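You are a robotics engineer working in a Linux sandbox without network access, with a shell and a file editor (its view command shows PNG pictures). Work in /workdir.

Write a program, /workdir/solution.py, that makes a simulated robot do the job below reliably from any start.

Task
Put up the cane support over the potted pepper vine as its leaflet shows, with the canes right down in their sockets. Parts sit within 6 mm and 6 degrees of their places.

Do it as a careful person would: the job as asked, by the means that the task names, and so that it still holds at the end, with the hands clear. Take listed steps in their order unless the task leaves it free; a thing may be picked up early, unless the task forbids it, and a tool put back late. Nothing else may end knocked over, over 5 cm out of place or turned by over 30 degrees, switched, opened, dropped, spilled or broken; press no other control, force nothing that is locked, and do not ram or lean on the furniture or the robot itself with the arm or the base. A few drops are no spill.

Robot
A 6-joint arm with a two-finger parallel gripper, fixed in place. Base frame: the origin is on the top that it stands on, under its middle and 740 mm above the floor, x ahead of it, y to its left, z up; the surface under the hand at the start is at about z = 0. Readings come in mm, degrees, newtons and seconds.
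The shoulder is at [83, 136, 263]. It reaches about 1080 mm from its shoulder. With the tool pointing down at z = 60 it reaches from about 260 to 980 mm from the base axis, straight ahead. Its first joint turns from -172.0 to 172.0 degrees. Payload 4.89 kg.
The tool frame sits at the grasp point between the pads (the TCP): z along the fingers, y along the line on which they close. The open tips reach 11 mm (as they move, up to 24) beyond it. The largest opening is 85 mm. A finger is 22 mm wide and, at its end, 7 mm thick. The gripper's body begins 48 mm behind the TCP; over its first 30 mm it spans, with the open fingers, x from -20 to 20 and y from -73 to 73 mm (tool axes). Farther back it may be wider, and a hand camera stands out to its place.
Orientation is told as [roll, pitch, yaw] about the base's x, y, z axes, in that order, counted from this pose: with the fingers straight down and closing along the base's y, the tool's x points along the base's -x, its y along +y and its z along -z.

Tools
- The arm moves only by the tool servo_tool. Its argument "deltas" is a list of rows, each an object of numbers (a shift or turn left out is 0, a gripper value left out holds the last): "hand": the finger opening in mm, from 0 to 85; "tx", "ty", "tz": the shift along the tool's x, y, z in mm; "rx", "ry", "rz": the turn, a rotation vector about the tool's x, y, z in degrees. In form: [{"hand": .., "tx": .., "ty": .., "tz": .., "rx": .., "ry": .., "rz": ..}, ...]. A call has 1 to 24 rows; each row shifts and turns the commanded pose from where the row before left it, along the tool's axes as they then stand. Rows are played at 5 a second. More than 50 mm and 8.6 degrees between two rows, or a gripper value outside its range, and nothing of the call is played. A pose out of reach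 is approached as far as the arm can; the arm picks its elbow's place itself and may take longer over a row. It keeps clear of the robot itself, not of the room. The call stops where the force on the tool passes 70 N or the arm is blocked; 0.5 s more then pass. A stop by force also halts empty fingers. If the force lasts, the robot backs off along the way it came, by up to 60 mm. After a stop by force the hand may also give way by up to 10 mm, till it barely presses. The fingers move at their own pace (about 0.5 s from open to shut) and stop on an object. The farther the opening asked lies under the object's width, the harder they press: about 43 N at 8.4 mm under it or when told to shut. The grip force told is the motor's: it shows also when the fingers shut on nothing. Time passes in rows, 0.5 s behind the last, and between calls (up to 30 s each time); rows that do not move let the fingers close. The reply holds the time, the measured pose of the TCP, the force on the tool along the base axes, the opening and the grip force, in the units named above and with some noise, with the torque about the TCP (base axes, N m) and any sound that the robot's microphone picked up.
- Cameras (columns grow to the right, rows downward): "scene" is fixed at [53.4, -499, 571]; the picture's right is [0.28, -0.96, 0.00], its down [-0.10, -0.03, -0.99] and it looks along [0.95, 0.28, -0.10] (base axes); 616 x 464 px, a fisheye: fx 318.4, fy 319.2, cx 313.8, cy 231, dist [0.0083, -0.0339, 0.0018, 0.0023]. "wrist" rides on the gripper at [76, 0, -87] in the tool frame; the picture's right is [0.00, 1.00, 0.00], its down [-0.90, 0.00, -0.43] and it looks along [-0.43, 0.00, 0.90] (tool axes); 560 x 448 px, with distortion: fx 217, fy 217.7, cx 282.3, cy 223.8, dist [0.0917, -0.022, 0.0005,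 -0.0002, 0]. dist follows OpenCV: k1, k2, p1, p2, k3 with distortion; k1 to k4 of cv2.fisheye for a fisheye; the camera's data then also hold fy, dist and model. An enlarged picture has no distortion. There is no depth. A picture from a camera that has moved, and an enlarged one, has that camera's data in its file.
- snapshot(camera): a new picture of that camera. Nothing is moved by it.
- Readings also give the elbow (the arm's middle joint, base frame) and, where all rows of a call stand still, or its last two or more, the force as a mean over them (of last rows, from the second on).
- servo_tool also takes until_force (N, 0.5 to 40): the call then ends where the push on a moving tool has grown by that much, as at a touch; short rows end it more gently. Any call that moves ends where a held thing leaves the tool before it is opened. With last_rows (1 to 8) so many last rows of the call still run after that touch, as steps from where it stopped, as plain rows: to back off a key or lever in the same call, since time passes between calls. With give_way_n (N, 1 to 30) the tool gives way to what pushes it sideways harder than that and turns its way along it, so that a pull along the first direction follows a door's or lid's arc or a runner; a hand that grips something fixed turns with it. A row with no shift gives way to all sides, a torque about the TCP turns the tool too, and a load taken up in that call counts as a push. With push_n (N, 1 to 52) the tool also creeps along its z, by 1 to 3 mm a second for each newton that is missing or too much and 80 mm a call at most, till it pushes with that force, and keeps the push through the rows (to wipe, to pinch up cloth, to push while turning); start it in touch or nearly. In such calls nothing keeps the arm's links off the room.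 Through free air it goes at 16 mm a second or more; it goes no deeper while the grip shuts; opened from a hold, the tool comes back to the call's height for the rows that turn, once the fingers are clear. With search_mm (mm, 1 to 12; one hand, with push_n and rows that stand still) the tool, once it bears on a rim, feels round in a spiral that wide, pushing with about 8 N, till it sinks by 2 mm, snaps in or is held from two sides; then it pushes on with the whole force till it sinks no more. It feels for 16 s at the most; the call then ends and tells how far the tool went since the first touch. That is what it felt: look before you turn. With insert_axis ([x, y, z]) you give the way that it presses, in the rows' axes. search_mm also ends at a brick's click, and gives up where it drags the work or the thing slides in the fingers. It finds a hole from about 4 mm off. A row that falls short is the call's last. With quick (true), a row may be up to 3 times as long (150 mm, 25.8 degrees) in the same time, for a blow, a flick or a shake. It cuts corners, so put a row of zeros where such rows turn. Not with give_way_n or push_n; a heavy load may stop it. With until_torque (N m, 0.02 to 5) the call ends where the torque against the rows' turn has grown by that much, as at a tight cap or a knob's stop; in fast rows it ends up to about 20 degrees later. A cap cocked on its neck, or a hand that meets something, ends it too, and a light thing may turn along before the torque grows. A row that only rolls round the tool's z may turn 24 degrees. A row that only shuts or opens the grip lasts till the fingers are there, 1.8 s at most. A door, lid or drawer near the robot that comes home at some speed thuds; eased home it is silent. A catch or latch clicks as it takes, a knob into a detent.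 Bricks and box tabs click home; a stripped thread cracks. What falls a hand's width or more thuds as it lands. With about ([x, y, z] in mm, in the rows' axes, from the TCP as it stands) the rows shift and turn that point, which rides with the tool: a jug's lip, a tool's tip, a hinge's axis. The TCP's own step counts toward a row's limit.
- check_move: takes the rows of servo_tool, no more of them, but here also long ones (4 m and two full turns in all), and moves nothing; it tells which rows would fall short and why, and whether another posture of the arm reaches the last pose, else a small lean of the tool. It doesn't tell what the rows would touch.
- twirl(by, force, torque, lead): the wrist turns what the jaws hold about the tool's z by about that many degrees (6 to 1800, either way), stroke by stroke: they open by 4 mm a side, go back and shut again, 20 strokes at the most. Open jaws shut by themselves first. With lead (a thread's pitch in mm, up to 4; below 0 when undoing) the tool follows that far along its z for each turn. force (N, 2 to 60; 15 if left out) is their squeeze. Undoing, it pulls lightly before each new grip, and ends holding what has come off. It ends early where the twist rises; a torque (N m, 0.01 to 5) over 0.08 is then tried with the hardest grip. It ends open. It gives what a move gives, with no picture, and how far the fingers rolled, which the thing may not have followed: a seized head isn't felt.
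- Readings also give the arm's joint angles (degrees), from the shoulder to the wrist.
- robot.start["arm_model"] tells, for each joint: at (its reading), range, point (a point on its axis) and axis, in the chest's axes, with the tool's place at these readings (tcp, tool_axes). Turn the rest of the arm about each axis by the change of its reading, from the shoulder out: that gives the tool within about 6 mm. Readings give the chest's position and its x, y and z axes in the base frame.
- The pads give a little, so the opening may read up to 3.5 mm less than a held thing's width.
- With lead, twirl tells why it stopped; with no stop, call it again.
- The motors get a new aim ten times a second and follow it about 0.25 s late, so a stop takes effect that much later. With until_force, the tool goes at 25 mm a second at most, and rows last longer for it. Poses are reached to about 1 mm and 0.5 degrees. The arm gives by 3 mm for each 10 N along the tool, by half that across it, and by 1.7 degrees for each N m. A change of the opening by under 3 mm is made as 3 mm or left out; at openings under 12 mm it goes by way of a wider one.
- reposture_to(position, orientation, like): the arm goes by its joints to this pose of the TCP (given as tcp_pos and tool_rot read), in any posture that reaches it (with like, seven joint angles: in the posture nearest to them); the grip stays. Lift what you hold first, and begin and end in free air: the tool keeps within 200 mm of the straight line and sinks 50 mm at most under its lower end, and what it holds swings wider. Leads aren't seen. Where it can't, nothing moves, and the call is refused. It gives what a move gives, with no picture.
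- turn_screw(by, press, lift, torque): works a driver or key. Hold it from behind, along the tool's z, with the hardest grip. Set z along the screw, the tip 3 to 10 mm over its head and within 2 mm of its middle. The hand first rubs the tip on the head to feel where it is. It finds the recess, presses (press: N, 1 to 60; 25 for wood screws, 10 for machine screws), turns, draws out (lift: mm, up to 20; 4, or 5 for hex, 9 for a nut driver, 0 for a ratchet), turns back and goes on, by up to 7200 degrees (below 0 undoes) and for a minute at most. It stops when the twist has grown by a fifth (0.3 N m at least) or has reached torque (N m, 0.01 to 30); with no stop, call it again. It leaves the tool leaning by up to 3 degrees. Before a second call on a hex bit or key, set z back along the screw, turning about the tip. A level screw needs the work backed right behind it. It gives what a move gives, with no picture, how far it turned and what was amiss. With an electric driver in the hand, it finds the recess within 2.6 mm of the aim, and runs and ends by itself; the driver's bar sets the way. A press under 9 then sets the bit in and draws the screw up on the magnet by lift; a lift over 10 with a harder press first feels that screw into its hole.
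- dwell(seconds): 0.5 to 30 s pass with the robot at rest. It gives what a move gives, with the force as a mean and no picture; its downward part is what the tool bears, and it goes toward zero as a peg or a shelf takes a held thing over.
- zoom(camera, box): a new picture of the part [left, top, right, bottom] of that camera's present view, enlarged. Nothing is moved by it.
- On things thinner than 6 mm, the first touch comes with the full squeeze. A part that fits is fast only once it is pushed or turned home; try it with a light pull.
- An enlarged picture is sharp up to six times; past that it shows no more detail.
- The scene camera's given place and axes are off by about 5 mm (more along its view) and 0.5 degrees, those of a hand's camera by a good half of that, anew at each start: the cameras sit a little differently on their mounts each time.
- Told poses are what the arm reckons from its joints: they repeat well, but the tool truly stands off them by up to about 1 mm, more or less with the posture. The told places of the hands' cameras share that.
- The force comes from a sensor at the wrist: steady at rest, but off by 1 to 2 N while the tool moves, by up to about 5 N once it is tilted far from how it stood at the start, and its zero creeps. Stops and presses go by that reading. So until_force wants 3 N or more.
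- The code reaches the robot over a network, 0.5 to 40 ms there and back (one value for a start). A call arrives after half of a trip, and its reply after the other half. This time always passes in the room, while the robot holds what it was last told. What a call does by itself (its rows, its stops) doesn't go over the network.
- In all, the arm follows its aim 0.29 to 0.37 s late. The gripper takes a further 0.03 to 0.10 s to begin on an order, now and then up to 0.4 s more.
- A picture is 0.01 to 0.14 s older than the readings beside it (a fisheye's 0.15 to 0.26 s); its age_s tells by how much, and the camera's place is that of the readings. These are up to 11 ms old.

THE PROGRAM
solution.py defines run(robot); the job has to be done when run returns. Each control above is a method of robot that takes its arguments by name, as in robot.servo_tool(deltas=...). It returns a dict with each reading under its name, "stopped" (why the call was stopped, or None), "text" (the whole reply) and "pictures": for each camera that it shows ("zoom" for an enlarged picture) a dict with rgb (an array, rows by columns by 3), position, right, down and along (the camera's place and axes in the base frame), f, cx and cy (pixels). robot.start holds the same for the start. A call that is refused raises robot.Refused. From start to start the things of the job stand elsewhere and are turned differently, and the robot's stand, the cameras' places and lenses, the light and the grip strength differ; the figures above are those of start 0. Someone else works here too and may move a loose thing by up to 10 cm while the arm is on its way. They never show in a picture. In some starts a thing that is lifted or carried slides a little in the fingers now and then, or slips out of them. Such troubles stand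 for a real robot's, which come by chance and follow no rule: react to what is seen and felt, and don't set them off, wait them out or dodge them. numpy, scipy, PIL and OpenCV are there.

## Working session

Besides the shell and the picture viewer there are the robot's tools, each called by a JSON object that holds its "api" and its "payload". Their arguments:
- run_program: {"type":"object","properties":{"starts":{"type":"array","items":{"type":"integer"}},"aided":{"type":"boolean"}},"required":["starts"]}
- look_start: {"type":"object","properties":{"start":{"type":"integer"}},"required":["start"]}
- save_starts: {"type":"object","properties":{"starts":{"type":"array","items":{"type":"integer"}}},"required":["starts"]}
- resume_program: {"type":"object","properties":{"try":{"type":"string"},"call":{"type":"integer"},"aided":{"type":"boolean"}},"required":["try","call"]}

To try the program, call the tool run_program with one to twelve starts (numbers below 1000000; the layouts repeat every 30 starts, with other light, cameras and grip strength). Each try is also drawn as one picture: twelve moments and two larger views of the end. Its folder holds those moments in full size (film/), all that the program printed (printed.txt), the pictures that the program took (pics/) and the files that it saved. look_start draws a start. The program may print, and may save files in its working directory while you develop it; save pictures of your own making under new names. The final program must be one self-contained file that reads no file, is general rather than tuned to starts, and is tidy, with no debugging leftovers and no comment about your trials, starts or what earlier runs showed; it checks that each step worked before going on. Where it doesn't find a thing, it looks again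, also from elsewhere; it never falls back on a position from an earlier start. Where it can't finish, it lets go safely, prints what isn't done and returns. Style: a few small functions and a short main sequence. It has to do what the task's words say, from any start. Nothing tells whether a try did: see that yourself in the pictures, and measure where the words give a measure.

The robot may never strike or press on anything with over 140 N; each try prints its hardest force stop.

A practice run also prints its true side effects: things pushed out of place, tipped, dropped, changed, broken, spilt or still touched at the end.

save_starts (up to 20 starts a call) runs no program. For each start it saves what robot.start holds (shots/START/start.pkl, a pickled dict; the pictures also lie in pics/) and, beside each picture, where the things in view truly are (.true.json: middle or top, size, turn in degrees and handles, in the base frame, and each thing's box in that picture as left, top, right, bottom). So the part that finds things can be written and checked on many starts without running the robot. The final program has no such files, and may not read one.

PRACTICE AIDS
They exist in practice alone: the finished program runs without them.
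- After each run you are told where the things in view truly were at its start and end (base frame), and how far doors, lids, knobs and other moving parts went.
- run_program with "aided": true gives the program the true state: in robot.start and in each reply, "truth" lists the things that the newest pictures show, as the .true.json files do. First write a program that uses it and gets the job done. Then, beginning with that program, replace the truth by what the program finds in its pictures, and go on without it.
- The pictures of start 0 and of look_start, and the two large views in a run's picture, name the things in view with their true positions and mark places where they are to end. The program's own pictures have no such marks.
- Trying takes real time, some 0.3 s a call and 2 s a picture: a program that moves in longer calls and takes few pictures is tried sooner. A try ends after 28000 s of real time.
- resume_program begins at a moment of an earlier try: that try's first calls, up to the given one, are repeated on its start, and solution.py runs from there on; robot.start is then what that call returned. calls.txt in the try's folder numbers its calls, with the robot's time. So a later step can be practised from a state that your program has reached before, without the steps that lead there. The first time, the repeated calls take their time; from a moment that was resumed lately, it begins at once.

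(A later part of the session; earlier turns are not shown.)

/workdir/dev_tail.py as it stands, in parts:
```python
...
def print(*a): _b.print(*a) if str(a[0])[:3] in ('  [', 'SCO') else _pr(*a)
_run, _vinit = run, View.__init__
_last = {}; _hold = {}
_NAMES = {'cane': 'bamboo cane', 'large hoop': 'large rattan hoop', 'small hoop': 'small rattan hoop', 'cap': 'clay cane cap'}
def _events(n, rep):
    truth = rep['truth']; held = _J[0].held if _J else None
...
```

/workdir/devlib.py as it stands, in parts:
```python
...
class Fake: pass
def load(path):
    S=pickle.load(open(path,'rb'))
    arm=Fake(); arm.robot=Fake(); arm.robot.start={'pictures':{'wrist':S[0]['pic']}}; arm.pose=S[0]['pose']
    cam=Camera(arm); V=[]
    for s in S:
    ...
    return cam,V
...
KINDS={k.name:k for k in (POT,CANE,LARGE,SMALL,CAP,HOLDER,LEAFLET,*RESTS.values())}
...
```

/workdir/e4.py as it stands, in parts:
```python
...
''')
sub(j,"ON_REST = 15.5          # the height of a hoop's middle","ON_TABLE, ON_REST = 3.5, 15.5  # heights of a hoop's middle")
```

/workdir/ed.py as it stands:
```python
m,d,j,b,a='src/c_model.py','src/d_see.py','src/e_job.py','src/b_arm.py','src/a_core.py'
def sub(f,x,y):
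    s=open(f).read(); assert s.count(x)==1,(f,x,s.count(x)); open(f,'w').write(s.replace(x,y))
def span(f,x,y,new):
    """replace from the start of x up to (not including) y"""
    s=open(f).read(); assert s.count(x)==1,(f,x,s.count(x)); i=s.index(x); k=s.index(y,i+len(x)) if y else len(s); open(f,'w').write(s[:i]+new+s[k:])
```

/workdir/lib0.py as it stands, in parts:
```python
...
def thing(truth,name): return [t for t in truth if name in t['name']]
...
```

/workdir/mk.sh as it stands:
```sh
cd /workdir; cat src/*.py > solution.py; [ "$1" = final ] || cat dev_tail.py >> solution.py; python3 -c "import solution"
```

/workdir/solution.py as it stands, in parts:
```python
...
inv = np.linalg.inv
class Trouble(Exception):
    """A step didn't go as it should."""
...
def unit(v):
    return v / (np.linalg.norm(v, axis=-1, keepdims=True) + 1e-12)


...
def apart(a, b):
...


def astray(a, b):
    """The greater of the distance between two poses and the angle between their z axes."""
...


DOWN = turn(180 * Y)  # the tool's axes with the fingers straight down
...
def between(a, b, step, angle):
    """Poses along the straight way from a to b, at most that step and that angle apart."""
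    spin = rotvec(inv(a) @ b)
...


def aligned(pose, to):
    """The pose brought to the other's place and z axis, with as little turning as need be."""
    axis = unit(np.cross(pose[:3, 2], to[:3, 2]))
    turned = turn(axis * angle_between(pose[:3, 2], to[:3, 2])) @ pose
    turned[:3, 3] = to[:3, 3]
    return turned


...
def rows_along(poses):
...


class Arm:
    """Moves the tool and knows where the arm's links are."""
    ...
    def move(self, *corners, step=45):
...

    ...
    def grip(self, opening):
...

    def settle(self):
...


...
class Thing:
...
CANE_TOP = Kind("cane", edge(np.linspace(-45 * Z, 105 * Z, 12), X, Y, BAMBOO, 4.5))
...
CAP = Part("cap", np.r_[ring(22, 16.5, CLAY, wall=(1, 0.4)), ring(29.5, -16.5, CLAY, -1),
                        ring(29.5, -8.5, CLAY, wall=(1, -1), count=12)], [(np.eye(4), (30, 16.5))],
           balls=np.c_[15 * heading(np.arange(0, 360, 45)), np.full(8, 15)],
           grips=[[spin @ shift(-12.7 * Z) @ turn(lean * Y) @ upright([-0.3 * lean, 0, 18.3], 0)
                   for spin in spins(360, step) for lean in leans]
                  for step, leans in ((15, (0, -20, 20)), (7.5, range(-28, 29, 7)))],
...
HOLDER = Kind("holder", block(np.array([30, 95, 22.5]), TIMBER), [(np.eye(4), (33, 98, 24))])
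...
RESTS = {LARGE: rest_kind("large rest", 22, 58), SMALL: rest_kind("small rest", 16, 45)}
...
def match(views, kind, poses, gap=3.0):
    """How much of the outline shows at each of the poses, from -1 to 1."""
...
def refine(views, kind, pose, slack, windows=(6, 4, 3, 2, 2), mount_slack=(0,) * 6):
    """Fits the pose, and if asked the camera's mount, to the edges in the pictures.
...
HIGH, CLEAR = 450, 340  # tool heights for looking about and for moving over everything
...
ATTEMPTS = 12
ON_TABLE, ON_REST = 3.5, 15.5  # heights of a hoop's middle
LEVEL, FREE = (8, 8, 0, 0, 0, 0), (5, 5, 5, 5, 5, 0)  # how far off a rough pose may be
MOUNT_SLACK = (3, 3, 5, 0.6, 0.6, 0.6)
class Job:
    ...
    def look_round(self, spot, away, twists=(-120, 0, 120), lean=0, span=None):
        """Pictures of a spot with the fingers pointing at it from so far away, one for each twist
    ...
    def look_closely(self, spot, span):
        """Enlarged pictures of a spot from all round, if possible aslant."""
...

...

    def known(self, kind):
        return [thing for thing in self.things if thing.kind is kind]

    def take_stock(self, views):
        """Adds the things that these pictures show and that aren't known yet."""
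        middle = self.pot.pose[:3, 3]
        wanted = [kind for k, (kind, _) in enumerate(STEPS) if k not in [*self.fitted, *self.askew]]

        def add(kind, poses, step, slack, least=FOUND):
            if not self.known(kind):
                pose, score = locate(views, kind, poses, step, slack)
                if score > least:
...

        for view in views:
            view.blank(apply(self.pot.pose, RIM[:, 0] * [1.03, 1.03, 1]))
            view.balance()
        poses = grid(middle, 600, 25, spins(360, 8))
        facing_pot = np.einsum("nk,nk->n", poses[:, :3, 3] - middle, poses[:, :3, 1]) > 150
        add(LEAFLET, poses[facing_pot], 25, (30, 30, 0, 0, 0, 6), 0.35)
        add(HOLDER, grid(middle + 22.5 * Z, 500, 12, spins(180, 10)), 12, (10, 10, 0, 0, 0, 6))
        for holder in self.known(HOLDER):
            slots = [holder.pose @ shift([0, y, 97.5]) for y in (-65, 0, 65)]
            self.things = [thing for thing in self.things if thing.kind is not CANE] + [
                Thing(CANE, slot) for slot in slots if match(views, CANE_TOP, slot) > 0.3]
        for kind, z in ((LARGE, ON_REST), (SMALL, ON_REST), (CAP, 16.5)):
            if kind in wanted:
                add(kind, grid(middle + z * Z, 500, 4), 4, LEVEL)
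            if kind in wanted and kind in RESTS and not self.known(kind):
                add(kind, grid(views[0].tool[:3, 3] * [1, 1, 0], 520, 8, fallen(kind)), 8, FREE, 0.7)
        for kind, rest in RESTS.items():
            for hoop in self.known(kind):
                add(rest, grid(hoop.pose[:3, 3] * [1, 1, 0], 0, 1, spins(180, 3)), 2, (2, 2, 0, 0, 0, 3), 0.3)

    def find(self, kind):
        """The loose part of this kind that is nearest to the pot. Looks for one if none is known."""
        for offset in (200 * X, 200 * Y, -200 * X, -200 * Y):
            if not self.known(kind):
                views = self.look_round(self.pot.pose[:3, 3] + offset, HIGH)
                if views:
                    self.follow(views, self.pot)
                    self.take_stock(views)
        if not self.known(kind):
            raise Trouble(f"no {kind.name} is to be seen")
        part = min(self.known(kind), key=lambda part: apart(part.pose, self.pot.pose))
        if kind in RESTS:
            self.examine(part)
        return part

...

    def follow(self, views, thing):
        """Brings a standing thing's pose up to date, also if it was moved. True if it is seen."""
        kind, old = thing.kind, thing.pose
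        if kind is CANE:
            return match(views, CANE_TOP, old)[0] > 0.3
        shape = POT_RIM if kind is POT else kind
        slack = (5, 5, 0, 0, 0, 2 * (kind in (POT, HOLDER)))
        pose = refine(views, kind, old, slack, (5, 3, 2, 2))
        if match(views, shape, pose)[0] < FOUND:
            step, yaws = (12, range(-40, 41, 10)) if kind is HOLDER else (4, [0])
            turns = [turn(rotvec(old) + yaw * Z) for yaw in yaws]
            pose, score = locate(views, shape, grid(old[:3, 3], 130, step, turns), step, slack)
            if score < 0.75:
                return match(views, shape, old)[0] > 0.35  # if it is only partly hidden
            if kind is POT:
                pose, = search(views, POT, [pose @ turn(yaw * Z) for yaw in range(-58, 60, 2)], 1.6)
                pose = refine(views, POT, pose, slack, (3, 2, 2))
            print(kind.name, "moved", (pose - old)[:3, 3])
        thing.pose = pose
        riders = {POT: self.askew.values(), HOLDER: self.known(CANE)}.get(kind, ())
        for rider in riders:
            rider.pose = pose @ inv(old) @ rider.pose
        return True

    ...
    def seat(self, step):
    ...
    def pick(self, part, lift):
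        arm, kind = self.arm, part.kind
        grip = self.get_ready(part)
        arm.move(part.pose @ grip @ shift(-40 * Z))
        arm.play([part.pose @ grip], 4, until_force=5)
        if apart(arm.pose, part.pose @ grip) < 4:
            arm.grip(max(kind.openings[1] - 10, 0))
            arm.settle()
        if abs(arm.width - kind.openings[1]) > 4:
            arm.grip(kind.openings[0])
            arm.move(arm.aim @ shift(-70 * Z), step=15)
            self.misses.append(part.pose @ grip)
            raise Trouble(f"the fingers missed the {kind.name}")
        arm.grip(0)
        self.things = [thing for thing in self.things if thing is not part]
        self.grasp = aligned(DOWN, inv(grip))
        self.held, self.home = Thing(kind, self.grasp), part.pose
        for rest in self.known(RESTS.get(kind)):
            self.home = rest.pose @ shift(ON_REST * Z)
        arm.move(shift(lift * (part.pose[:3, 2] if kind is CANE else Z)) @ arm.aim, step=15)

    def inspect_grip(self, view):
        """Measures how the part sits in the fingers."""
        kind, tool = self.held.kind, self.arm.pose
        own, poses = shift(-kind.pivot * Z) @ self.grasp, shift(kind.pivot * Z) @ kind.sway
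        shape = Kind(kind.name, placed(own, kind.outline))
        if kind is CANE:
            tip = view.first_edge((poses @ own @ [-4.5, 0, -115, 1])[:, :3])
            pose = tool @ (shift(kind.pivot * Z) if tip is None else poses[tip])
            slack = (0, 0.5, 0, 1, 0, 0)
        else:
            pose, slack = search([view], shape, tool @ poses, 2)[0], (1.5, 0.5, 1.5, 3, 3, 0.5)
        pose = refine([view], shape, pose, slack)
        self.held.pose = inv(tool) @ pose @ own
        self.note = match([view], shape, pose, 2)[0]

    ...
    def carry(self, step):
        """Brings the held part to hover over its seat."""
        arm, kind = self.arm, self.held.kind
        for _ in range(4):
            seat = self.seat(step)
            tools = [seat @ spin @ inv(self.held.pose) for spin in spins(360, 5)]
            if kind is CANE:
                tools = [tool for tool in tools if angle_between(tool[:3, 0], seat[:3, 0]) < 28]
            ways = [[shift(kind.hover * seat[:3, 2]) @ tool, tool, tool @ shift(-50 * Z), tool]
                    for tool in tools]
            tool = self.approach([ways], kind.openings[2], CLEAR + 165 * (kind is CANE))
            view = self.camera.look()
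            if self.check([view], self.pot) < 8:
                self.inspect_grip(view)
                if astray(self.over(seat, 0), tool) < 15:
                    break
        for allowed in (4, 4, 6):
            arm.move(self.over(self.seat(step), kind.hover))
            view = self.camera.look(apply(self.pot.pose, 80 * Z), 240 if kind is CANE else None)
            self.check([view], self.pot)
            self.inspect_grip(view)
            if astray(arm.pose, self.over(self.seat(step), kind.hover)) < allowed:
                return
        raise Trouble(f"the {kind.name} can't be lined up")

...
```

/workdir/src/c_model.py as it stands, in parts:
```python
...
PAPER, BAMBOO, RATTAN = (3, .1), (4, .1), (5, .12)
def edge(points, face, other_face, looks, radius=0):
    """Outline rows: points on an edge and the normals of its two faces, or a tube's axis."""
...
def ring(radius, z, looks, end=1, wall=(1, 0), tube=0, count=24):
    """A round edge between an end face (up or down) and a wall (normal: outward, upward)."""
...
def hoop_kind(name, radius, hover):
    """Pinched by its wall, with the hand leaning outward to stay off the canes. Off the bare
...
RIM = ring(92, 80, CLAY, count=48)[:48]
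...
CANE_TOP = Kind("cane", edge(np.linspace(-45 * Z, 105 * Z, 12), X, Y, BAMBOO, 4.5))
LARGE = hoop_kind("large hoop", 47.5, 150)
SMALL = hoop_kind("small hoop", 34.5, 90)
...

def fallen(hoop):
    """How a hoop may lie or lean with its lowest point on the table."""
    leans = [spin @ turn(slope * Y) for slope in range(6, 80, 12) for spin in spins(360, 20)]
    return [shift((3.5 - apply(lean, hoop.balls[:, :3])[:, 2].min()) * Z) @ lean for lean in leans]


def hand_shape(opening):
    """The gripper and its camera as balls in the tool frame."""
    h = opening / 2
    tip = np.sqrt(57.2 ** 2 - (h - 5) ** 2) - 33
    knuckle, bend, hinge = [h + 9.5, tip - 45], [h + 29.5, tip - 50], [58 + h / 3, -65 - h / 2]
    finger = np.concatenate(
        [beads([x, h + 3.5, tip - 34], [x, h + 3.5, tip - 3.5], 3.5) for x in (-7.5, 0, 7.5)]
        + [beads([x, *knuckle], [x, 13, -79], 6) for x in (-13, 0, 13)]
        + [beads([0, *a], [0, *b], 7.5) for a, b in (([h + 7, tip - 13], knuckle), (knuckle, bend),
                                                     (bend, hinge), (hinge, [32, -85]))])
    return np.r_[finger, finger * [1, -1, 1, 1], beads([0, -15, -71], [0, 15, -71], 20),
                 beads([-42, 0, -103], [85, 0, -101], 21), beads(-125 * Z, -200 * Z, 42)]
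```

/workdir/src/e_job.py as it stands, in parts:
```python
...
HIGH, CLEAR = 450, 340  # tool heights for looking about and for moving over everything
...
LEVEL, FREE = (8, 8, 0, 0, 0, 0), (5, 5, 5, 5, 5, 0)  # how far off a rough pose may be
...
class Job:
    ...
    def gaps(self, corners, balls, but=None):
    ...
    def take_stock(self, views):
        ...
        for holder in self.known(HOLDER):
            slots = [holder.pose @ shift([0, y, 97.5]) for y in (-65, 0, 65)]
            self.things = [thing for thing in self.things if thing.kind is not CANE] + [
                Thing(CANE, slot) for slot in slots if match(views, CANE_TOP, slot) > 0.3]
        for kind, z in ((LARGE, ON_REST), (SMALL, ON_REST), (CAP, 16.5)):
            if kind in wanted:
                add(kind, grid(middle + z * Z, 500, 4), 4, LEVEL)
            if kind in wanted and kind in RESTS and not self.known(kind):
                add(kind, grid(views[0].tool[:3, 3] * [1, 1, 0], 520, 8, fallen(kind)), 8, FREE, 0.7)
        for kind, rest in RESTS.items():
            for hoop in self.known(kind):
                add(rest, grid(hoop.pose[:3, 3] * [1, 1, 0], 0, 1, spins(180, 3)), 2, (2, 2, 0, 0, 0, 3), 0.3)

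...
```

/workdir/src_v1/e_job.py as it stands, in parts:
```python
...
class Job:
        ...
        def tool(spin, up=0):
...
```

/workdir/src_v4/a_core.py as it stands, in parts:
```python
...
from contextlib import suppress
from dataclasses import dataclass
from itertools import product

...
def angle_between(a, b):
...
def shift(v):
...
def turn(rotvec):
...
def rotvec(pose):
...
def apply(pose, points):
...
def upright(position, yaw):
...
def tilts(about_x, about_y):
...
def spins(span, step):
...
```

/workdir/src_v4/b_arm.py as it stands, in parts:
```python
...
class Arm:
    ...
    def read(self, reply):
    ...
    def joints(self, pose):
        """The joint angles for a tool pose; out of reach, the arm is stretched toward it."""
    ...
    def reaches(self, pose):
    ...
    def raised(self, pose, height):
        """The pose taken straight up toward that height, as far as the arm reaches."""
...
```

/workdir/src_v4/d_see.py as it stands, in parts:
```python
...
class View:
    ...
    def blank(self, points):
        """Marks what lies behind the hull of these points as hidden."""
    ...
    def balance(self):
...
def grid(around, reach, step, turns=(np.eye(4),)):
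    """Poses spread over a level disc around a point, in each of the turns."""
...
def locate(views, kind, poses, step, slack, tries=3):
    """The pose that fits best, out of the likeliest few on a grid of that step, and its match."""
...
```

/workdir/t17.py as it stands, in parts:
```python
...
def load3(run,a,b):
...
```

View /workdir/pics/m1.png

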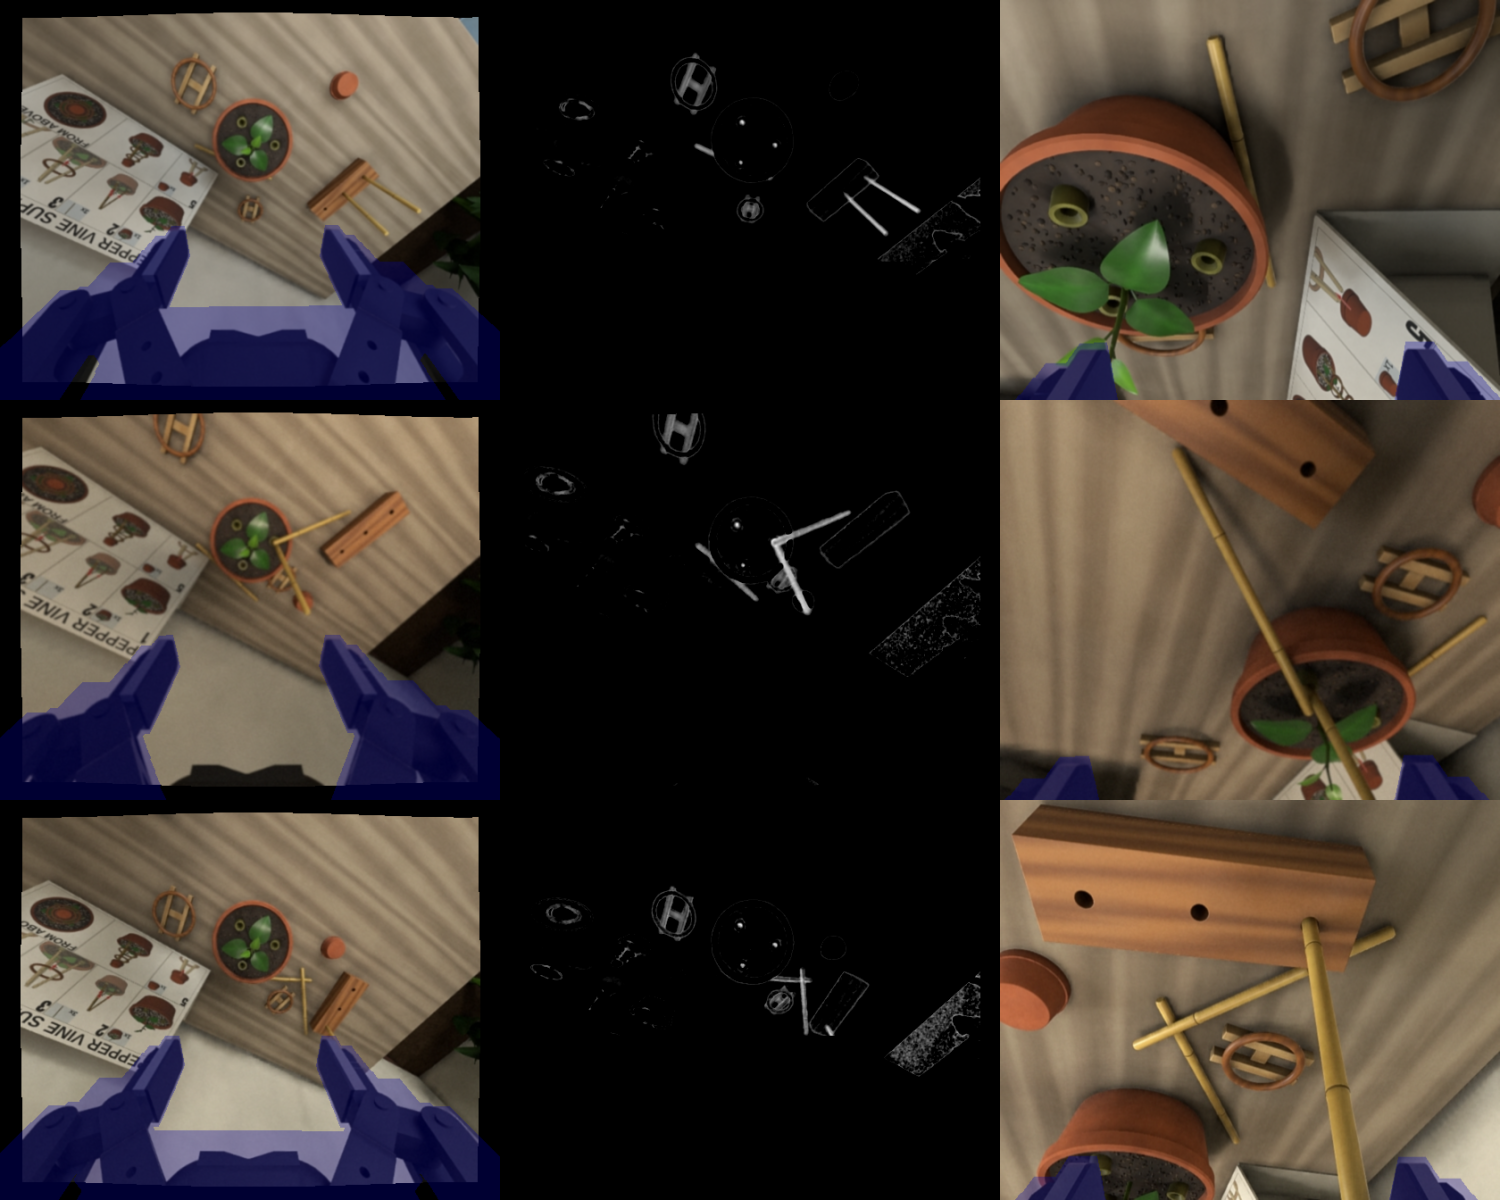

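```bash
cd /workdir && cat > e15.py <<'EOF'
from ed import *
sub(a, 'from dataclasses import dataclass\n', 'from dataclasses import dataclass, replace\n')
sub(m, 'LARGE = hoop_kind(', '''# A fallen cane (x upward) is taken near either end, from behind, with the fingers' lowest corners.
FALLEN_CANE = replace(
    CANE, openings=(24, 9, 17),
    outline=np.r_[edge(np.linspace(-105 * Z, 105 * Z, 12), X, Y, BAMBOO, 4.5),
                  ring(4.5, 115, BAMBOO, count=6), ring(4.5, -115, BAMBOO, -1, count=6)],
    grips=[[turn(end * X) @ shift([-depth, 0, 90]) @ turn(lean * Y) @ upright([11, 0, 24], 180)
            for end in (0, 180) for lean in (24, 30, 36, 42)] for depth in (14, 5, 3.5, 2)])
LARGE = hoop_kind(''')
span(m, 'def fallen(hoop):', 'def hand_shape', '''def resting(part, slopes, step):
    """How a part may lie or lean with its lowest point on the table."""
    leans = [spin @ turn(slope * Y) for slope in slopes for spin in spins(360, step)]
    return [shift((part.balls[0, 3] - apply(lean, part.balls[:, :3])[:, 2].min()) * Z) @ lean
            for lean in leans]


FALLEN = {LARGE: resting(LARGE, range(6, 80, 12), 20), SMALL: resting(SMALL, range(6, 80, 12), 20),
          FALLEN_CANE: resting(FALLEN_CANE, range(-87, -55, 9), 4)}


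''')
sub(j, 'fallen(kind))', 'FALLEN[kind])')
EOF
python3 e15.py && cat > t32.py <<'EOF'
from t17 import *
from multiprocessing import Pool
def err(p,t):
    best=None
    ax=p[:3,2]; e=p[:3,3]-t['centre']
    return 'along %.1f across %.1f dz %.1f slope %.1f'%(e@ax, np.linalg.norm((e-ax*(e@ax))[:2]), e[2], min(angle_between(ax,Z),angle_between(-ax,Z))-t['tilt'])
def one(d):
    out=[]
    txt=open(d+'/printed.txt').read().split('\n')
    l=[x for x in txt if 'dropped' in x][0]; n=int(l.split(']')[0].split('[')[1])
    V=load3(d[5:],n-14,n+12); hi=[v for v in V if v.s['call']<=n and v.tag=='look_round'][-3:]; lo=[v for v in V if v.s['call']>n and v.tag=='look_round']
    T=[t for t in hi[-1].truth if t['name']=='bamboo cane' and t['tilt']>3]
    pot=hi[0].s['things'][0][1]
    for v in hi: v.blank(apply(pot, RIM[:, 0] * [1.03, 1.03, 1])); v.balance()
    t0=time.time(); p,sc=locate(hi,FALLEN_CANE,grid(hi[0].tool[:3,3]*[1,1,0],420,12,FALLEN[FALLEN_CANE]),8,FREE); t1=time.time()-t0
    out.append('%s true %s t%d | rough %.2f %s %.0fs'%(d[9:],T[0]['centre'],T[0]['tilt'],sc,err(p,T[0]),t1))
    leans = [turn(rotvec(p)) @ lean for lean in tilts(*[range(-24, 25, 8)] * 2)]
    poses = np.concatenate([grid(p[:3,3] + z * Z, 16, 4, leans) for z in range(-16, 17, 4)])
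    q, sc = locate(lo, FALLEN_CANE, poses, 4, FREE)
    out.append('      close(%d) %.2f %s'%(len(lo),sc,err(q,T[0])))
    return '\n'.join(out)
with Pool(2) as P: print('\n'.join(P.map(one,sorted(glob.glob('runs/058*')))))
EOF
time python3 t32.py
```

```text
start259 true [224.0, -299.0, 5.0] t90 | rough 0.99 along -4.0 across 0.2 dz -4.1 slope -2.5 42s
      close(1) 0.98 along -2.1 across 3.6 dz -6.0 slope -3.0
start268 true [472.0, -503.0, 5.0] t90 | rough 0.97 along -0.5 across 0.7 dz -1.9 slope -0.2 42s
      close(2) 0.65 along 0.1 across 0.1 dz 0.3 slope -0.7
start269 true [663.0, -219.0, 103.0] t61 | rough 0.66 along -203.7 across 72.6 dz -46.0 slope -3.9 42s
      close(3) 0.11 along -215.9 across 81.5 dz -53.5 slope 6.6
start270 true [578.0, -345.0, 5.0] t90 | rough 0.82 along 0.7 across 2.6 dz 13.1 slope -10.9 42s
      close(3) 0.83 along 0.7 across 0.2 dz -0.1 slope -0.0
start271 true [390.0, -378.0, 5.0] t90 | rough 0.99 along 0.5 across 0.4 dz -0.6 slope -2.1 36s
      close(2) 0.61 along 0.6 across 0.2 dz 0.7 slope -0.2
start272 true [612.0, -298.0, 5.0] t90 | rough 1.00 along 1.4 across 0.2 dz 0.8 slope -0.9 37s
      close(3) 0.94 along 0.3 across 1.0 dz -0.2 slope -0.0
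start273 true [517.0, -417.0, 5.0] t90 | rough 0.92 along -0.7 across 1.4 dz 0.5 slope -4.4 38s
      close(2) 0.69 along 0.3 across 0.5 dz 1.9 slope -2.1
start274 true [459.0, -421.0, 5.0] t90 | rough 0.60 along 14.1 across 27.1 dz 53.4 slope -30.3 38s
      close(2) 0.33 along 24.0 across 40.5 dz 65.4 slope -35.8
real	2m43.929s
user	5m19.621s
sys	0m1.587s
```

```bash
cd /workdir && cat > e16.py <<'EOF'
from ed import *
span(a, 'def aligned(pose, to):', '    turned[:3, 3]', '''def aligned(pose, to, own=Z):
    """The pose brought to the other's place, and one of its own axes to the other's z axis, with
    as little turning as need be."""
    old, new = pose[:3, :3] @ own, to[:3, 2]
    turned = turn(unit(np.cross(old, new)) * angle_between(old, new)) @ pose
''')
span(m, 'def resting(part', 'def hand_shape', '''def resting(part, slopes, step):
    """How a part may lie or lean with its lowest point on the table."""
    leans = [spin @ turn(slope * Y) for slope in slopes for spin in spins(360, step)]
    return [shift((part.balls[0, 3] - apply(lean, part.balls[:, :3])[:, 2].min()) * Z) @ lean
            for lean in leans]


''')
span(j, '        for holder in self.known(HOLDER):\n            slots', '        for kind, rest in RESTS.items():', '''        for holder in self.known(HOLDER):
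            slots = [holder.pose @ shift([0, y, 97.5]) for y in (-65, 0, 65)]
            self.things = [thing for thing in self.things if thing.kind is not CANE] + [
                Thing(CANE, slot) for slot in slots if match(views, CANE_TOP, slot) > 0.3]
        for kind, z in ((LARGE, ON_REST), (SMALL, ON_REST), (CAP, 16.5)):
            if kind in wanted:
                add(kind, grid(middle + z * Z, 500, 4), 4, LEVEL)
        below = views[0].tool[:3, 3] * [1, 1, 0]
        for kind in {*wanted} - {thing.kind for thing in self.things}:
            if kind is CANE:
                leans = resting(CANE, range(-87, -55, 9), 4)
                add(FALLEN_CANE, grid(below, 420, 12, leans), 8, FREE, 0.7)
            if kind in RESTS:
                add(kind, grid(below, 520, 8, resting(kind, range(6, 80, 12), 20)), 8, FREE, 0.7)
''')
span(j, '    def known(self, kind):', '    def take_stock', '''    def known(self, *kinds):
        return [thing for thing in self.things if thing.kind in kinds]

''')
span(j, '''        for offset in (200 * X''', '    def follow(', '''        kinds = (CANE, FALLEN_CANE) if kind is CANE else (kind,)
        for offset in (200 * X, 200 * Y, -200 * X, -200 * Y):
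            if not self.known(*kinds):
                views = self.look_round(self.pot.pose[:3, 3] + offset, HIGH)
                if views:
                    self.follow(views, self.pot)
                    self.take_stock(views)
        if not self.known(*kinds):
            raise Trouble(f"no {kind.name} is to be seen")
        part = min(self.known(*kinds), key=lambda part: apart(part.pose, self.pot.pose))
        if part.kind in (LARGE, SMALL, FALLEN_CANE):
            self.examine(part)
        return part

    def examine(self, part):
        """Measures from near by how a part lies that may not be level."""
        kind, spot = part.kind, part.pose[:3, 3]
        up, span = (X, 300) if kind is FALLEN_CANE else (Z, 200)
        views = self.look_closely(spot, span)
        if not views:
            return
        leans = [turn(rotvec(part.pose)) @ lean for lean in tilts(*[range(-24, 25, 8)] * 2)]
        poses = np.concatenate([grid(spot + z * Z, 16, 4, leans) for z in range(-16, 17, 4)])
        pose, score = locate(views, kind, poses, 4, FREE)
        self.note = score, len(views)
        if score > 0.5:
            part.pose = pose
        for z in (kind.balls[0, 3], ON_REST):
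            flat = aligned(part.pose, shift([*part.pose[:2, 3], z]), up)
            if astray(part.pose, flat) < 4:
                part.pose = refine(views, kind, flat, np.r_[8 * (1 - up), 3 * up])
        for rest in self.known(RESTS.get(kind)):
            rest.pose = refine(views, rest.kind, rest.pose, (5, 5, 0, 0, 0, 4))

''')
sub(j, 'ON_TABLE, ON_REST = 3.5, 15.5  # heights of a hoop\'s middle\n', 'ON_REST = 15.5  # the height of a hoop\'s middle\n')
sub(j, '''        if kind is CANE:
            return match(views, CANE_TOP, old)[0] > 0.3
''', '''        if kind in (CANE, FALLEN_CANE):
            return match(views, CANE_TOP if kind is CANE else kind, old)[0] > 0.3
''')
span(j, '        self.grasp = aligned(DOWN, inv(grip))', '    def inspect_grip', '''        end = DOWN if grip[2, 2] > 0 else np.eye(4)  # the end that is held counts as the top
        self.grasp, self.home = aligned(DOWN, inv(grip) @ end), part.pose @ end
        self.held = Thing(CANE if kind is FALLEN_CANE else kind, self.grasp)
        for rest in self.known(RESTS.get(kind)):
            self.home = rest.pose @ shift(ON_REST * Z)
        outward = unit((part.pose - self.pot.pose)[:3, 3] * [1, 1, 0])
        slant = 0.6 * (part.pose[2, 3] < 8)  # from the table, it may lie under the pot's rim
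        arm.move(shift(lift * (Z + slant * outward)) @ arm.aim, step=15)

''')
sub(j, 'angle_between(tool[:3, 0], seat[:3, 0]) < 28', 'angle_between(tool[:3, 1], -seat[:3, 1]) < 28')
EOF
python3 e16.py && cat > exp8.py <<'EOF'

# drop a cane at a random point of the first part of its way; only the canes are fitted
import time as _time
ATTEMPTS = 6; _T0 = _time.time()
_rng = np.random.default_rng(); _armed = []; _play = Arm.play; _carry = Job.carry; _when = [int(_rng.integers(0, 3))]
def _carry2(self, step):
    if _when and step == _when[0]: _armed.append(_when.pop())
    _carry(self, step)
def _play2(self, corners, step=45, **guard):
    if _time.time() - _T0 > 1300: raise RuntimeError('time')
    if not _armed: return _play(self, corners, step, **guard)
    _armed.pop(); poses = [self.aim]
    for corner in corners: poses += between(poses[-1], corner, step, 8)[1:]
    rows = rows_along(poses)[:24]
    k = int(_rng.integers(6, len(rows) - 3)); rows[k]['hand'] = 19.
    self.read(self.robot.servo_tool(deltas=rows[:k + 3])); self.settle(); self.grip(0)
    raise Trouble('dropped at %s' % poses[k][:3, 3].round(0))
Arm.play, Job.carry = _play2, _carry2
Job.to_do = lambda self: [s for s in range(3) if s not in self.fitted]
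def _score(truth): print('SCORE', [(t['centre'][2], t['tilt']) for t in truth if t['name'] == 'bamboo cane'])
EOF
sh mk.sh && cat exp8.py >> solution.py
```

```text
(no output)
```

{"api": "run_program", "payload": {"starts": [275,276,277,278], "aided": true}}

```text
start 275: the program ran to its end; ended at 580 s after 305 calls; force stops 0; side effects: none; picture: runs/059_start275/film.png
truly, at the start (base frame, mm): pepper vine pot middle [461.0, -251.0, 84.0], turned 177.0 degrees; bamboo cane middle [728.0, -228.0, 120.0], turned -155.0 degrees; bamboo cane middle [755.0, -287.0, 120.0], turned -155.0 degrees; bamboo cane middle [783.0, -346.0, 120.0], turned -155.0 degrees; large rattan hoop middle [264.0, -286.0, 16.0], turned 178.0 degrees; small rattan hoop middle [615.0, -377.0, 16.0], turned -179.0 degrees; clay cane cap middle [626.0, -175.0, 17.0], turned -150.0 degrees
truly, at the end (base frame, mm): pepper vine pot middle [461.0, -251.0, 84.0], turned 177.0 degrees; bamboo cane middle [561.0, -328.0, 5.0], turned -57.0 degrees; bamboo cane middle [494.0, -233.0, 142.0], turned -38.0 degrees; bamboo cane middle [429.0, -231.0, 142.0], turned 92.0 degrees; large rattan hoop middle [264.0, -286.0, 16.0], turned 178.0 degrees; small rattan hoop middle [615.0, -377.0, 16.0], turned -179.0 degrees; clay cane cap middle [626.0, -175.0, 17.0], turned -150.0 degrees
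  [47] INHAND cane [  0.   0. 105.] -> [-127.  -41.  418.] z 120.0 tilt 0 w 0.0
  [47] Trouble: dropped at [ 628. -268.  527.].
  [190] EXAM z 5.0 tilt 90 rough [-3.  2.  1.] err [-1.9 -0.6 -0.5] 0.0 match 1.00 views 2
  [190] Trouble: there is no room for the hand.
  [228] EXAM z 5.0 tilt 90 rough [-5. -3.  2.] err [-1.9 -0.7 -0.5] 0.0 match 1.00 views 2
  [228] Trouble: there is no room for the hand.
  [266] EXAM z 5.0 tilt 90 rough [-5. -3.  4.] err [-1.8 -0.7 -0.5] 0.0 match 0.95 views 2
  [266] Trouble: there is no room for the hand.
  [304] EXAM z 5.0 tilt 90 rough [-5. -3.  2.] err [-1.9 -0.6 -0.5] -0.0 match 0.94 views 2
  [304] Trouble: there is no room for the hand.
  [305] Not in place: cane.
SCORE [(5.0, 90), (142.0, 12), (142.0, 12)]

start 276: the program ran to its end; ended at 564 s after 300 calls; force stops 0; side effects: none; picture: runs/059_start276/film.png
truly, at the start (base frame, mm): pepper vine pot middle [507.0, -165.0, 84.0], turned -49.0 degrees; bamboo cane middle [246.0, 21.0, 120.0], turned -63.0 degrees; bamboo cane middle [304.0, 50.0, 120.0], turned -63.0 degrees; bamboo cane middle [362.0, 79.0, 120.0], turned -63.0 degrees; large rattan hoop middle [628.0, -357.0, 16.0], turned -77.0 degrees; small rattan hoop middle [598.0, 20.0, 16.0], turned -76.0 degrees; clay cane cap middle [300.0, -241.0, 17.0], turned 162.0 degrees; small hoop rest middle [598.0, 20.0, 6.0], turned -76.0 degrees; large hoop rest middle [628.0, -357.0, 6.0], turned -77.0 degrees
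truly, at the end (base frame, mm): pepper vine pot middle [507.0, -165.0, 84.0], turned -49.0 degrees; bamboo cane middle [471.0, -153.0, 142.0], turned -173.0 degrees; bamboo cane middle [524.0, 0.0, 4.0], turned 65.0 degrees; bamboo cane middle [535.0, -141.0, 142.0], turned 126.0 degrees; large rattan hoop middle [628.0, -357.0, 16.0], turned -77.0 degrees; small rattan hoop middle [598.0, 20.0, 16.0], turned -76.0 degrees; clay cane cap middle [300.0, -241.0, 17.0], turned 162.0 degrees
  [92] INHAND cane [ -0.  -0. 105.] -> [ -93. -113.  372.] z 142.0 tilt 12 w 0.0
  [92] Trouble: dropped at [382.  -8. 530.].
  [186] EXAM z 4.0 tilt 90 rough [1. 2. 2.] err [ 0.2 -0.1  0.5] 0.0 match 1.00 views 2
  [186] Trouble: there is no room for the hand.
  [224] EXAM z 4.0 tilt 90 rough [ 2.  1. -5.] err [ 0.2 -0.1  0.5] 0.0 match 0.99 views 2
  [224] Trouble: there is no room for the hand.
  [261] EXAM z 4.0 tilt 90 rough [ 2.  1. -4.] err [ 0.4 -0.2  0.5] -0.0 match 1.00 views 2
  [261] Trouble: there is no room for the hand.
  [299] EXAM z 4.0 tilt 90 rough [ 2.  0. -3.] err [ 0.3 -0.3  0.5] -0.0 match 0.99 views 2
  [299] Trouble: there is no room for the hand.
  [300] Not in place: cane.
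SCORE [(142.0, 12), (4.0, 90), (142.0, 12)]

start 277: the program ran to its end; ended at 890 s after 374 calls; force stops 0; side effects: none; picture: runs/059_start277/film.png
truly, at the start (base frame, mm): pepper vine pot middle [591.0, -101.0, 84.0], turned -49.0 degrees; bamboo cane middle [322.0, -35.0, 120.0], turned -30.0 degrees; bamboo cane middle [354.0, 21.0, 120.0], turned -30.0 degrees; bamboo cane middle [387.0, 77.0, 120.0], turned -30.0 degrees; large rattan hoop middle [688.0, -298.0, 16.0], turned -43.0 degrees; small rattan hoop middle [544.0, 80.0, 16.0], turned -63.0 degrees; clay cane cap middle [432.0, -185.0, 17.0], turned -55.0 degrees; cane holder middle [354.0, 21.0, 23.0], turned -30.0 degrees; small hoop rest middle [544.0, 80.0, 6.0], turned -63.0 degrees
truly, at the end (base frame, mm): pepper vine pot middle [591.0, -101.0, 84.0], turned -49.0 degrees; bamboo cane middle [546.0, -26.0, 4.0], turned -85.0 degrees; bamboo cane middle [619.0, -76.0, 142.0], turned 142.0 degrees; bamboo cane middle [556.0, -89.0, 142.0], turned -158.0 degrees; large rattan hoop middle [688.0, -298.0, 16.0], turned -43.0 degrees; small rattan hoop middle [548.0, 71.0, 16.0], turned -64.0 degrees; clay cane cap middle [432.0, -185.0, 17.0], turned -55.0 degrees
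  [131] EVENT small rattan hoop [544.  80.  16.] -> [548.  72.  18.] yaw -63.0 -64.0 tilt 13
  [133] INHAND cane [  0.   0. 105.] -> [114. 162. 374.] z 142.0 tilt 12 w 0.0
  [133] Trouble: dropped at [342. -46. 512.].
  [193] EXAM z 4.0 tilt 90 rough [-1.  0. -3.] err [-0.3  0.4  0.5] -0.0 match 0.98 views 2
  [193] Trouble: there is no room for the hand.
  [253] EXAM z 4.0 tilt 90 rough [-1.  0. -5.] err [-0.4  0.2  0.5] -0.0 match 0.99 views 2
  [253] Trouble: there is no room for the hand.
  [313] EXAM z 4.0 tilt 90 rough [-2.  1. -3.] err [-0.3  0.4  0.5] 0.0 match 1.00 views 2
  [313] Trouble: there is no room for the hand.
  [373] EXAM z 4.0 tilt 90 rough [-1.  0. -6.] err [-0.2 -0.   0.5] -0.0 match 1.00 views 2
  [373] Trouble: there is no room for the hand.
  [374] Not in place: cane.
SCORE [(4.0, 90), (142.0, 13), (142.0, 12)]

start 278: the program ran to its end; ended at 468 s after 272 calls; force stops 0; side effects: none; picture: runs/059_start278/film.png
truly, at the start (base frame, mm): pepper vine pot middle [371.0, -359.0, 84.0], turned -174.0 degrees; bamboo cane middle [670.0, -383.0, 120.0], turned 173.0 degrees; bamboo cane middle [662.0, -448.0, 120.0], turned 173.0 degrees; bamboo cane middle [654.0, -512.0, 120.0], turned 173.0 degrees; large rattan hoop middle [154.0, -296.0, 16.0], turned 173.0 degrees; small rattan hoop middle [550.0, -486.0, 16.0], turned -165.0 degrees; clay cane cap middle [392.0, -198.0, 17.0], turned 29.0 degrees
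truly, at the end (base frame, mm): pepper vine pot middle [371.0, -359.0, 84.0], turned -174.0 degrees; bamboo cane middle [375.0, -396.0, 142.0], turned 131.0 degrees; bamboo cane middle [402.0, -337.0, 142.0], turned -44.0 degrees; bamboo cane middle [337.0, -343.0, 142.0], turned 90.0 degrees; large rattan hoop middle [154.0, -296.0, 16.0], turned 173.0 degrees; small rattan hoop middle [550.0, -487.0, 16.0], turned -164.0 degrees; clay cane cap middle [392.0, -198.0, 17.0], turned 29.0 degrees
  [47] INHAND cane [  0.   0. 105.] -> [-79. -83. 406.] z 120.0 tilt 0 w 0.0
  [47] Trouble: dropped at [ 587. -407.  521.].
  [187] EXAM z 5.0 tilt 90 rough [-1. -1. -1.] err [-0.4  0.6 -0.5] 0.0 match 1.00 views 2
  [187] Trouble: there is no room for the hand.
  [226] EXAM z 5.0 tilt 90 rough [-1. -0. -2.] err [-0.6  0.6 -0.5] 0.0 match 1.00 views 2
  [272] The cane support is up.
SCORE [(142.0, 13), (142.0, 12), (142.0, 12)]
```

```bash
cd /workdir && cat > t33.py <<'EOF'
from t17 import *
np.set_printoptions(precision=0,suppress=True,linewidth=200)
def mkjob(n=0):
    rob=Fake(); rob.start=pickle.load(open(f'shots/{n}/start.pkl','rb')); rob.check_move=lambda **k:{}; return Job(rob)
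if __name__=='__main__':
  for run in ('059_start275','059_start276','059_start277','059_start278'):
    S=pickle.load(open(f'runs/{run}/shots.pkl','rb'))
    s=[s for s in S[1:] if any(k=='cane' and p[2,3]<50 for k,p in s['things'])][-1]
    job=mkjob(); arm=job.arm; job.things=[Thing(FALLEN_CANE if k=='cane' else KINDS[k],p) for k,p in s['things']]; job.pot=job.things[0]
    job.fitted=list(range(len(s['fitted'])))
    part=job.known(FALLEN_CANE)[0]; balls=hand_shape(24)
    names=['table','plinth','mast']+[t.kind.name for t in job.things if t is not part for _ in t.kind.solids]+['fit']*len(job.fitted)+['self']
    print(run,part.pose[:3,3],part.pose[:3,2]*100,part.pose[:3,0]*100)
    for g in FALLEN_CANE.grips[1]:
        P=part.pose@g; gp=job.gaps([P],balls,part); way=[P@shift(-70*Z),P]; top=arm.raised(way[0],CLEAR); g2=job.gaps([top,*way],balls,part)
        print('  ',arm.reaches(P),arm.reaches(way[0]),arm.joints(P),[(names[k],round(gp[k],1)) for k in np.flatnonzero(gp<3)],'|',[(names[k],round(g2[k],1)) for k in np.flatnonzero(g2<0)])
EOF
python3 t33.py | sed 's/np.float64//g'
```

```text
059_start275 [ 556. -331.    7.] [85. 52. -3.] [  2.   1. 100.]
   True True [-21.  70.  53.  67. 137. -27.] [('table', (-1.6)), ('holder', (-31.5)), ('self', (-8.8))] | [('table', (-1.6)), ('holder', (-31.5)), ('self', (-23.2))]
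   True True [-22.  66.  60.  78. 135. -33.] [('table', (0.8)), ('holder', (-34.1)), ('self', (-7.3))] | [('holder', (-34.1)), ('self', (-18.6))]
   True True [-23.  62.  65.  87. 132. -38.] [('table', (0.9)), ('holder', (-21.7)), ('self', (-3.5))] | [('holder', (-21.7)), ('self', (-3.5))]
   True True [-24.  59.  70.  96. 129. -43.] [('table', (1.0)), ('holder', (-9.2)), ('self', (2.2))] | [('holder', (-9.2))]
   True True [-81.  46. 112. 121.  33.  47.] [('leaflet', (-74.7))] | [('leaflet', (-94.0))]
   True True [-79.  44. 114. 129.  37.  54.] [('leaflet', (-56.3))] | [('leaflet', (-70.9))]
   True True [-77.  42. 116. 135.  41.  61.] [('leaflet', (-37.5))] | [('leaflet', (-47.2))]
   True True [-76.  41. 117. 140.  46.  66.] [('leaflet', (-18.3))] | [('leaflet', (-23.0))]
059_start276 [526.   0.   1.] [-90.  43.  -0.] [ -0.   0. 100.]
   False False [   2.   87.  141.  292.  115. -168.] [('table', (-36.1)), ('plinth', (-34.1)), ('holder', (-45.7)), ('self', (-13.6))] | [('table', (-36.1)), ('plinth', (-75.9)), ('holder', (-45.7)), ('self', (-50.5))]
   False False [   0.   83.  145.  286.  112. -167.] [('table', (-6.6)), ('plinth', (-32.3)), ('holder', (-39.8))] | [('table', (-6.6)), ('plinth', (-70.8)), ('holder', (-39.8)), ('self', (-31.0))]
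   False False [  -2.   78.  149.  279.  109. -166.] [('table', (-3.0)), ('plinth', (-30.1)), ('holder', (-22.6))] | [('table', (-3.0)), ('plinth', (-51.2)), ('holder', (-22.6))]
   False False [  -4.   72.  151.  269.  106. -165.] [('table', (-3.0)), ('plinth', (-24.5)), ('holder', (-10.3))] | [('table', (-3.0)), ('plinth', (-27.4)), ('holder', (-10.3))]
   True True [-20.  68.  55.  57.  86.   2.] [('table', (-3.1)), ('leaflet', (-89.8)), ('small hoop', (1.1))] | [('table', (-3.1)), ('leaflet', (-97.8)), ('leaflet', (-3.4))]
   True True [-20.  64.  62.  65.  86.   3.] [('table', (-2.9)), ('leaflet', (-98.7)), ('small hoop', (-0.1))] | [('table', (-2.9)), ('leaflet', (-101.4)), ('small hoop', (-0.1))]
   True True [-20.  59.  68.  74.  86.   3.] [('table', (-2.8)), ('leaflet', (-83.0)), ('small hoop', (-1.2))] | [('table', (-2.8)), ('leaflet', (-83.1)), ('small hoop', (-1.2))]
   True True [-20.  55.  75.  82.  86.   4.] [('table', (-2.7)), ('leaflet', (-67.4)), ('small hoop', (-2.2))] | [('table', (-2.7)), ('leaflet', (-67.4)), ('small hoop', (-2.2))]
059_start277 [545. -26.  -2.] [-99. -11.  -4.] [ -4.  -0. 100.]
   False False [-75. 111. 153. 284.  23. 111.] [('table', (-12.1)), ('plinth', (-95.5)), ('holder', (-35.0))] | [('table', (-210.8)), ('plinth', (-105.9)), ('mast', (-10.2)), ('holder', (-35.0)), ('self', (-78.9))]
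   False False [-69. 104. 154. 284.  31. 119.] [('table', (-8.4)), ('plinth', (-80.7)), ('holder', (-38.5))] | [('table', (-218.0)), ('plinth', (-96.0)), ('holder', (-38.5)), ('self', (-74.3))]
   False False [-62.  96. 156. 280.  39. 125.] [('table', (-8.3)), ('plinth', (-61.6)), ('holder', (-32.1))] | [('table', (-221.4)), ('plinth', (-103.1)), ('holder', (-32.1)), ('self', (-59.3))]
   False False [-56.  86. 158. 273.  47. 129.] [('table', (-8.2)), ('plinth', (-40.8)), ('holder', (-19.5))] | [('table', (-186.8)), ('plinth', (-111.1)), ('holder', (-19.5)), ('self', (-65.2))]
   True False [ -9.  72.  46.  55. 104.  -7.] [('table', (-2.0)), ('pot', (-16.3)), ('leaflet', (-98.8)), ('leaflet', (-3.2)), ('fit', (1.2))] | [('table', (-2.0)), ('pot', (-16.3)), ('leaflet', (-98.8)), ('leaflet', (-52.6)), ('fit', (-31.5)), ('fit', (-25.8))]
   True True [ -9.  67.  54.  64. 103.  -8.] [('table', (-1.9)), ('pot', (-17.4)), ('leaflet', (-93.9))] | [('table', (-1.9)), ('pot', (-17.4)), ('leaflet', (-101.0)), ('leaflet', (-38.4))]
   True True [ -9.  62.  62.  73. 102. -10.] [('table', (-1.7)), ('pot', (-17.6)), ('leaflet', (-88.2))] | [('table', (-1.7)), ('pot', (-17.6)), ('leaflet', (-100.8)), ('leaflet', (-21.8))]
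   True True [-10.  57.  69.  81. 102. -11.] [('table', (-1.7)), ('pot', (-18.8)), ('leaflet', (-65.6))] | [('table', (-1.7)), ('pot', (-18.8)), ('leaflet', (-78.7)), ('leaflet', (-2.9))]
059_start278 [ 446. -443.    5.] [-59. -81.  -0.] [ -0.  -0. 100.]
   True True [-85.  62.  69.  72.  53.  19.] [('table', (0.7)), ('leaflet', (-92.1)), ('leaflet', (-102.0))] | [('leaflet', (-92.1)), ('leaflet', (-153.7))]
   True True [-85.  58.  74.  80.  55.  24.] [('table', (0.9)), ('leaflet', (-93.4)), ('leaflet', (-90.9))] | [('leaflet', (-93.4)), ('leaflet', (-139.9))]
   True True [-84.  55.  78.  88.  57.  28.] [('table', (1.0)), ('leaflet', (-95.3)), ('leaflet', (-77.9))] | [('leaflet', (-95.3)), ('leaflet', (-123.7))]
   True True [-83.  52.  83.  96.  59.  32.] [('table', (1.1)), ('leaflet', (-96.6)), ('leaflet', (-63.0))] | [('leaflet', (-96.6)), ('leaflet', (-105.0))]
   True True [-30.  55. 103. 144. 155. -74.] [('table', (0.7))] | [('self', (-13.1))]
   True True [-31.  53. 105. 149. 150. -80.] [('table', (0.9))] | [('self', (-3.0))]
   True True [-33.  51. 106. 152. 144. -84.] [('table', (1.0))] | []
   True True [-35.  48. 107. 154. 138. -87.] [('table', (1.1))] | []
```

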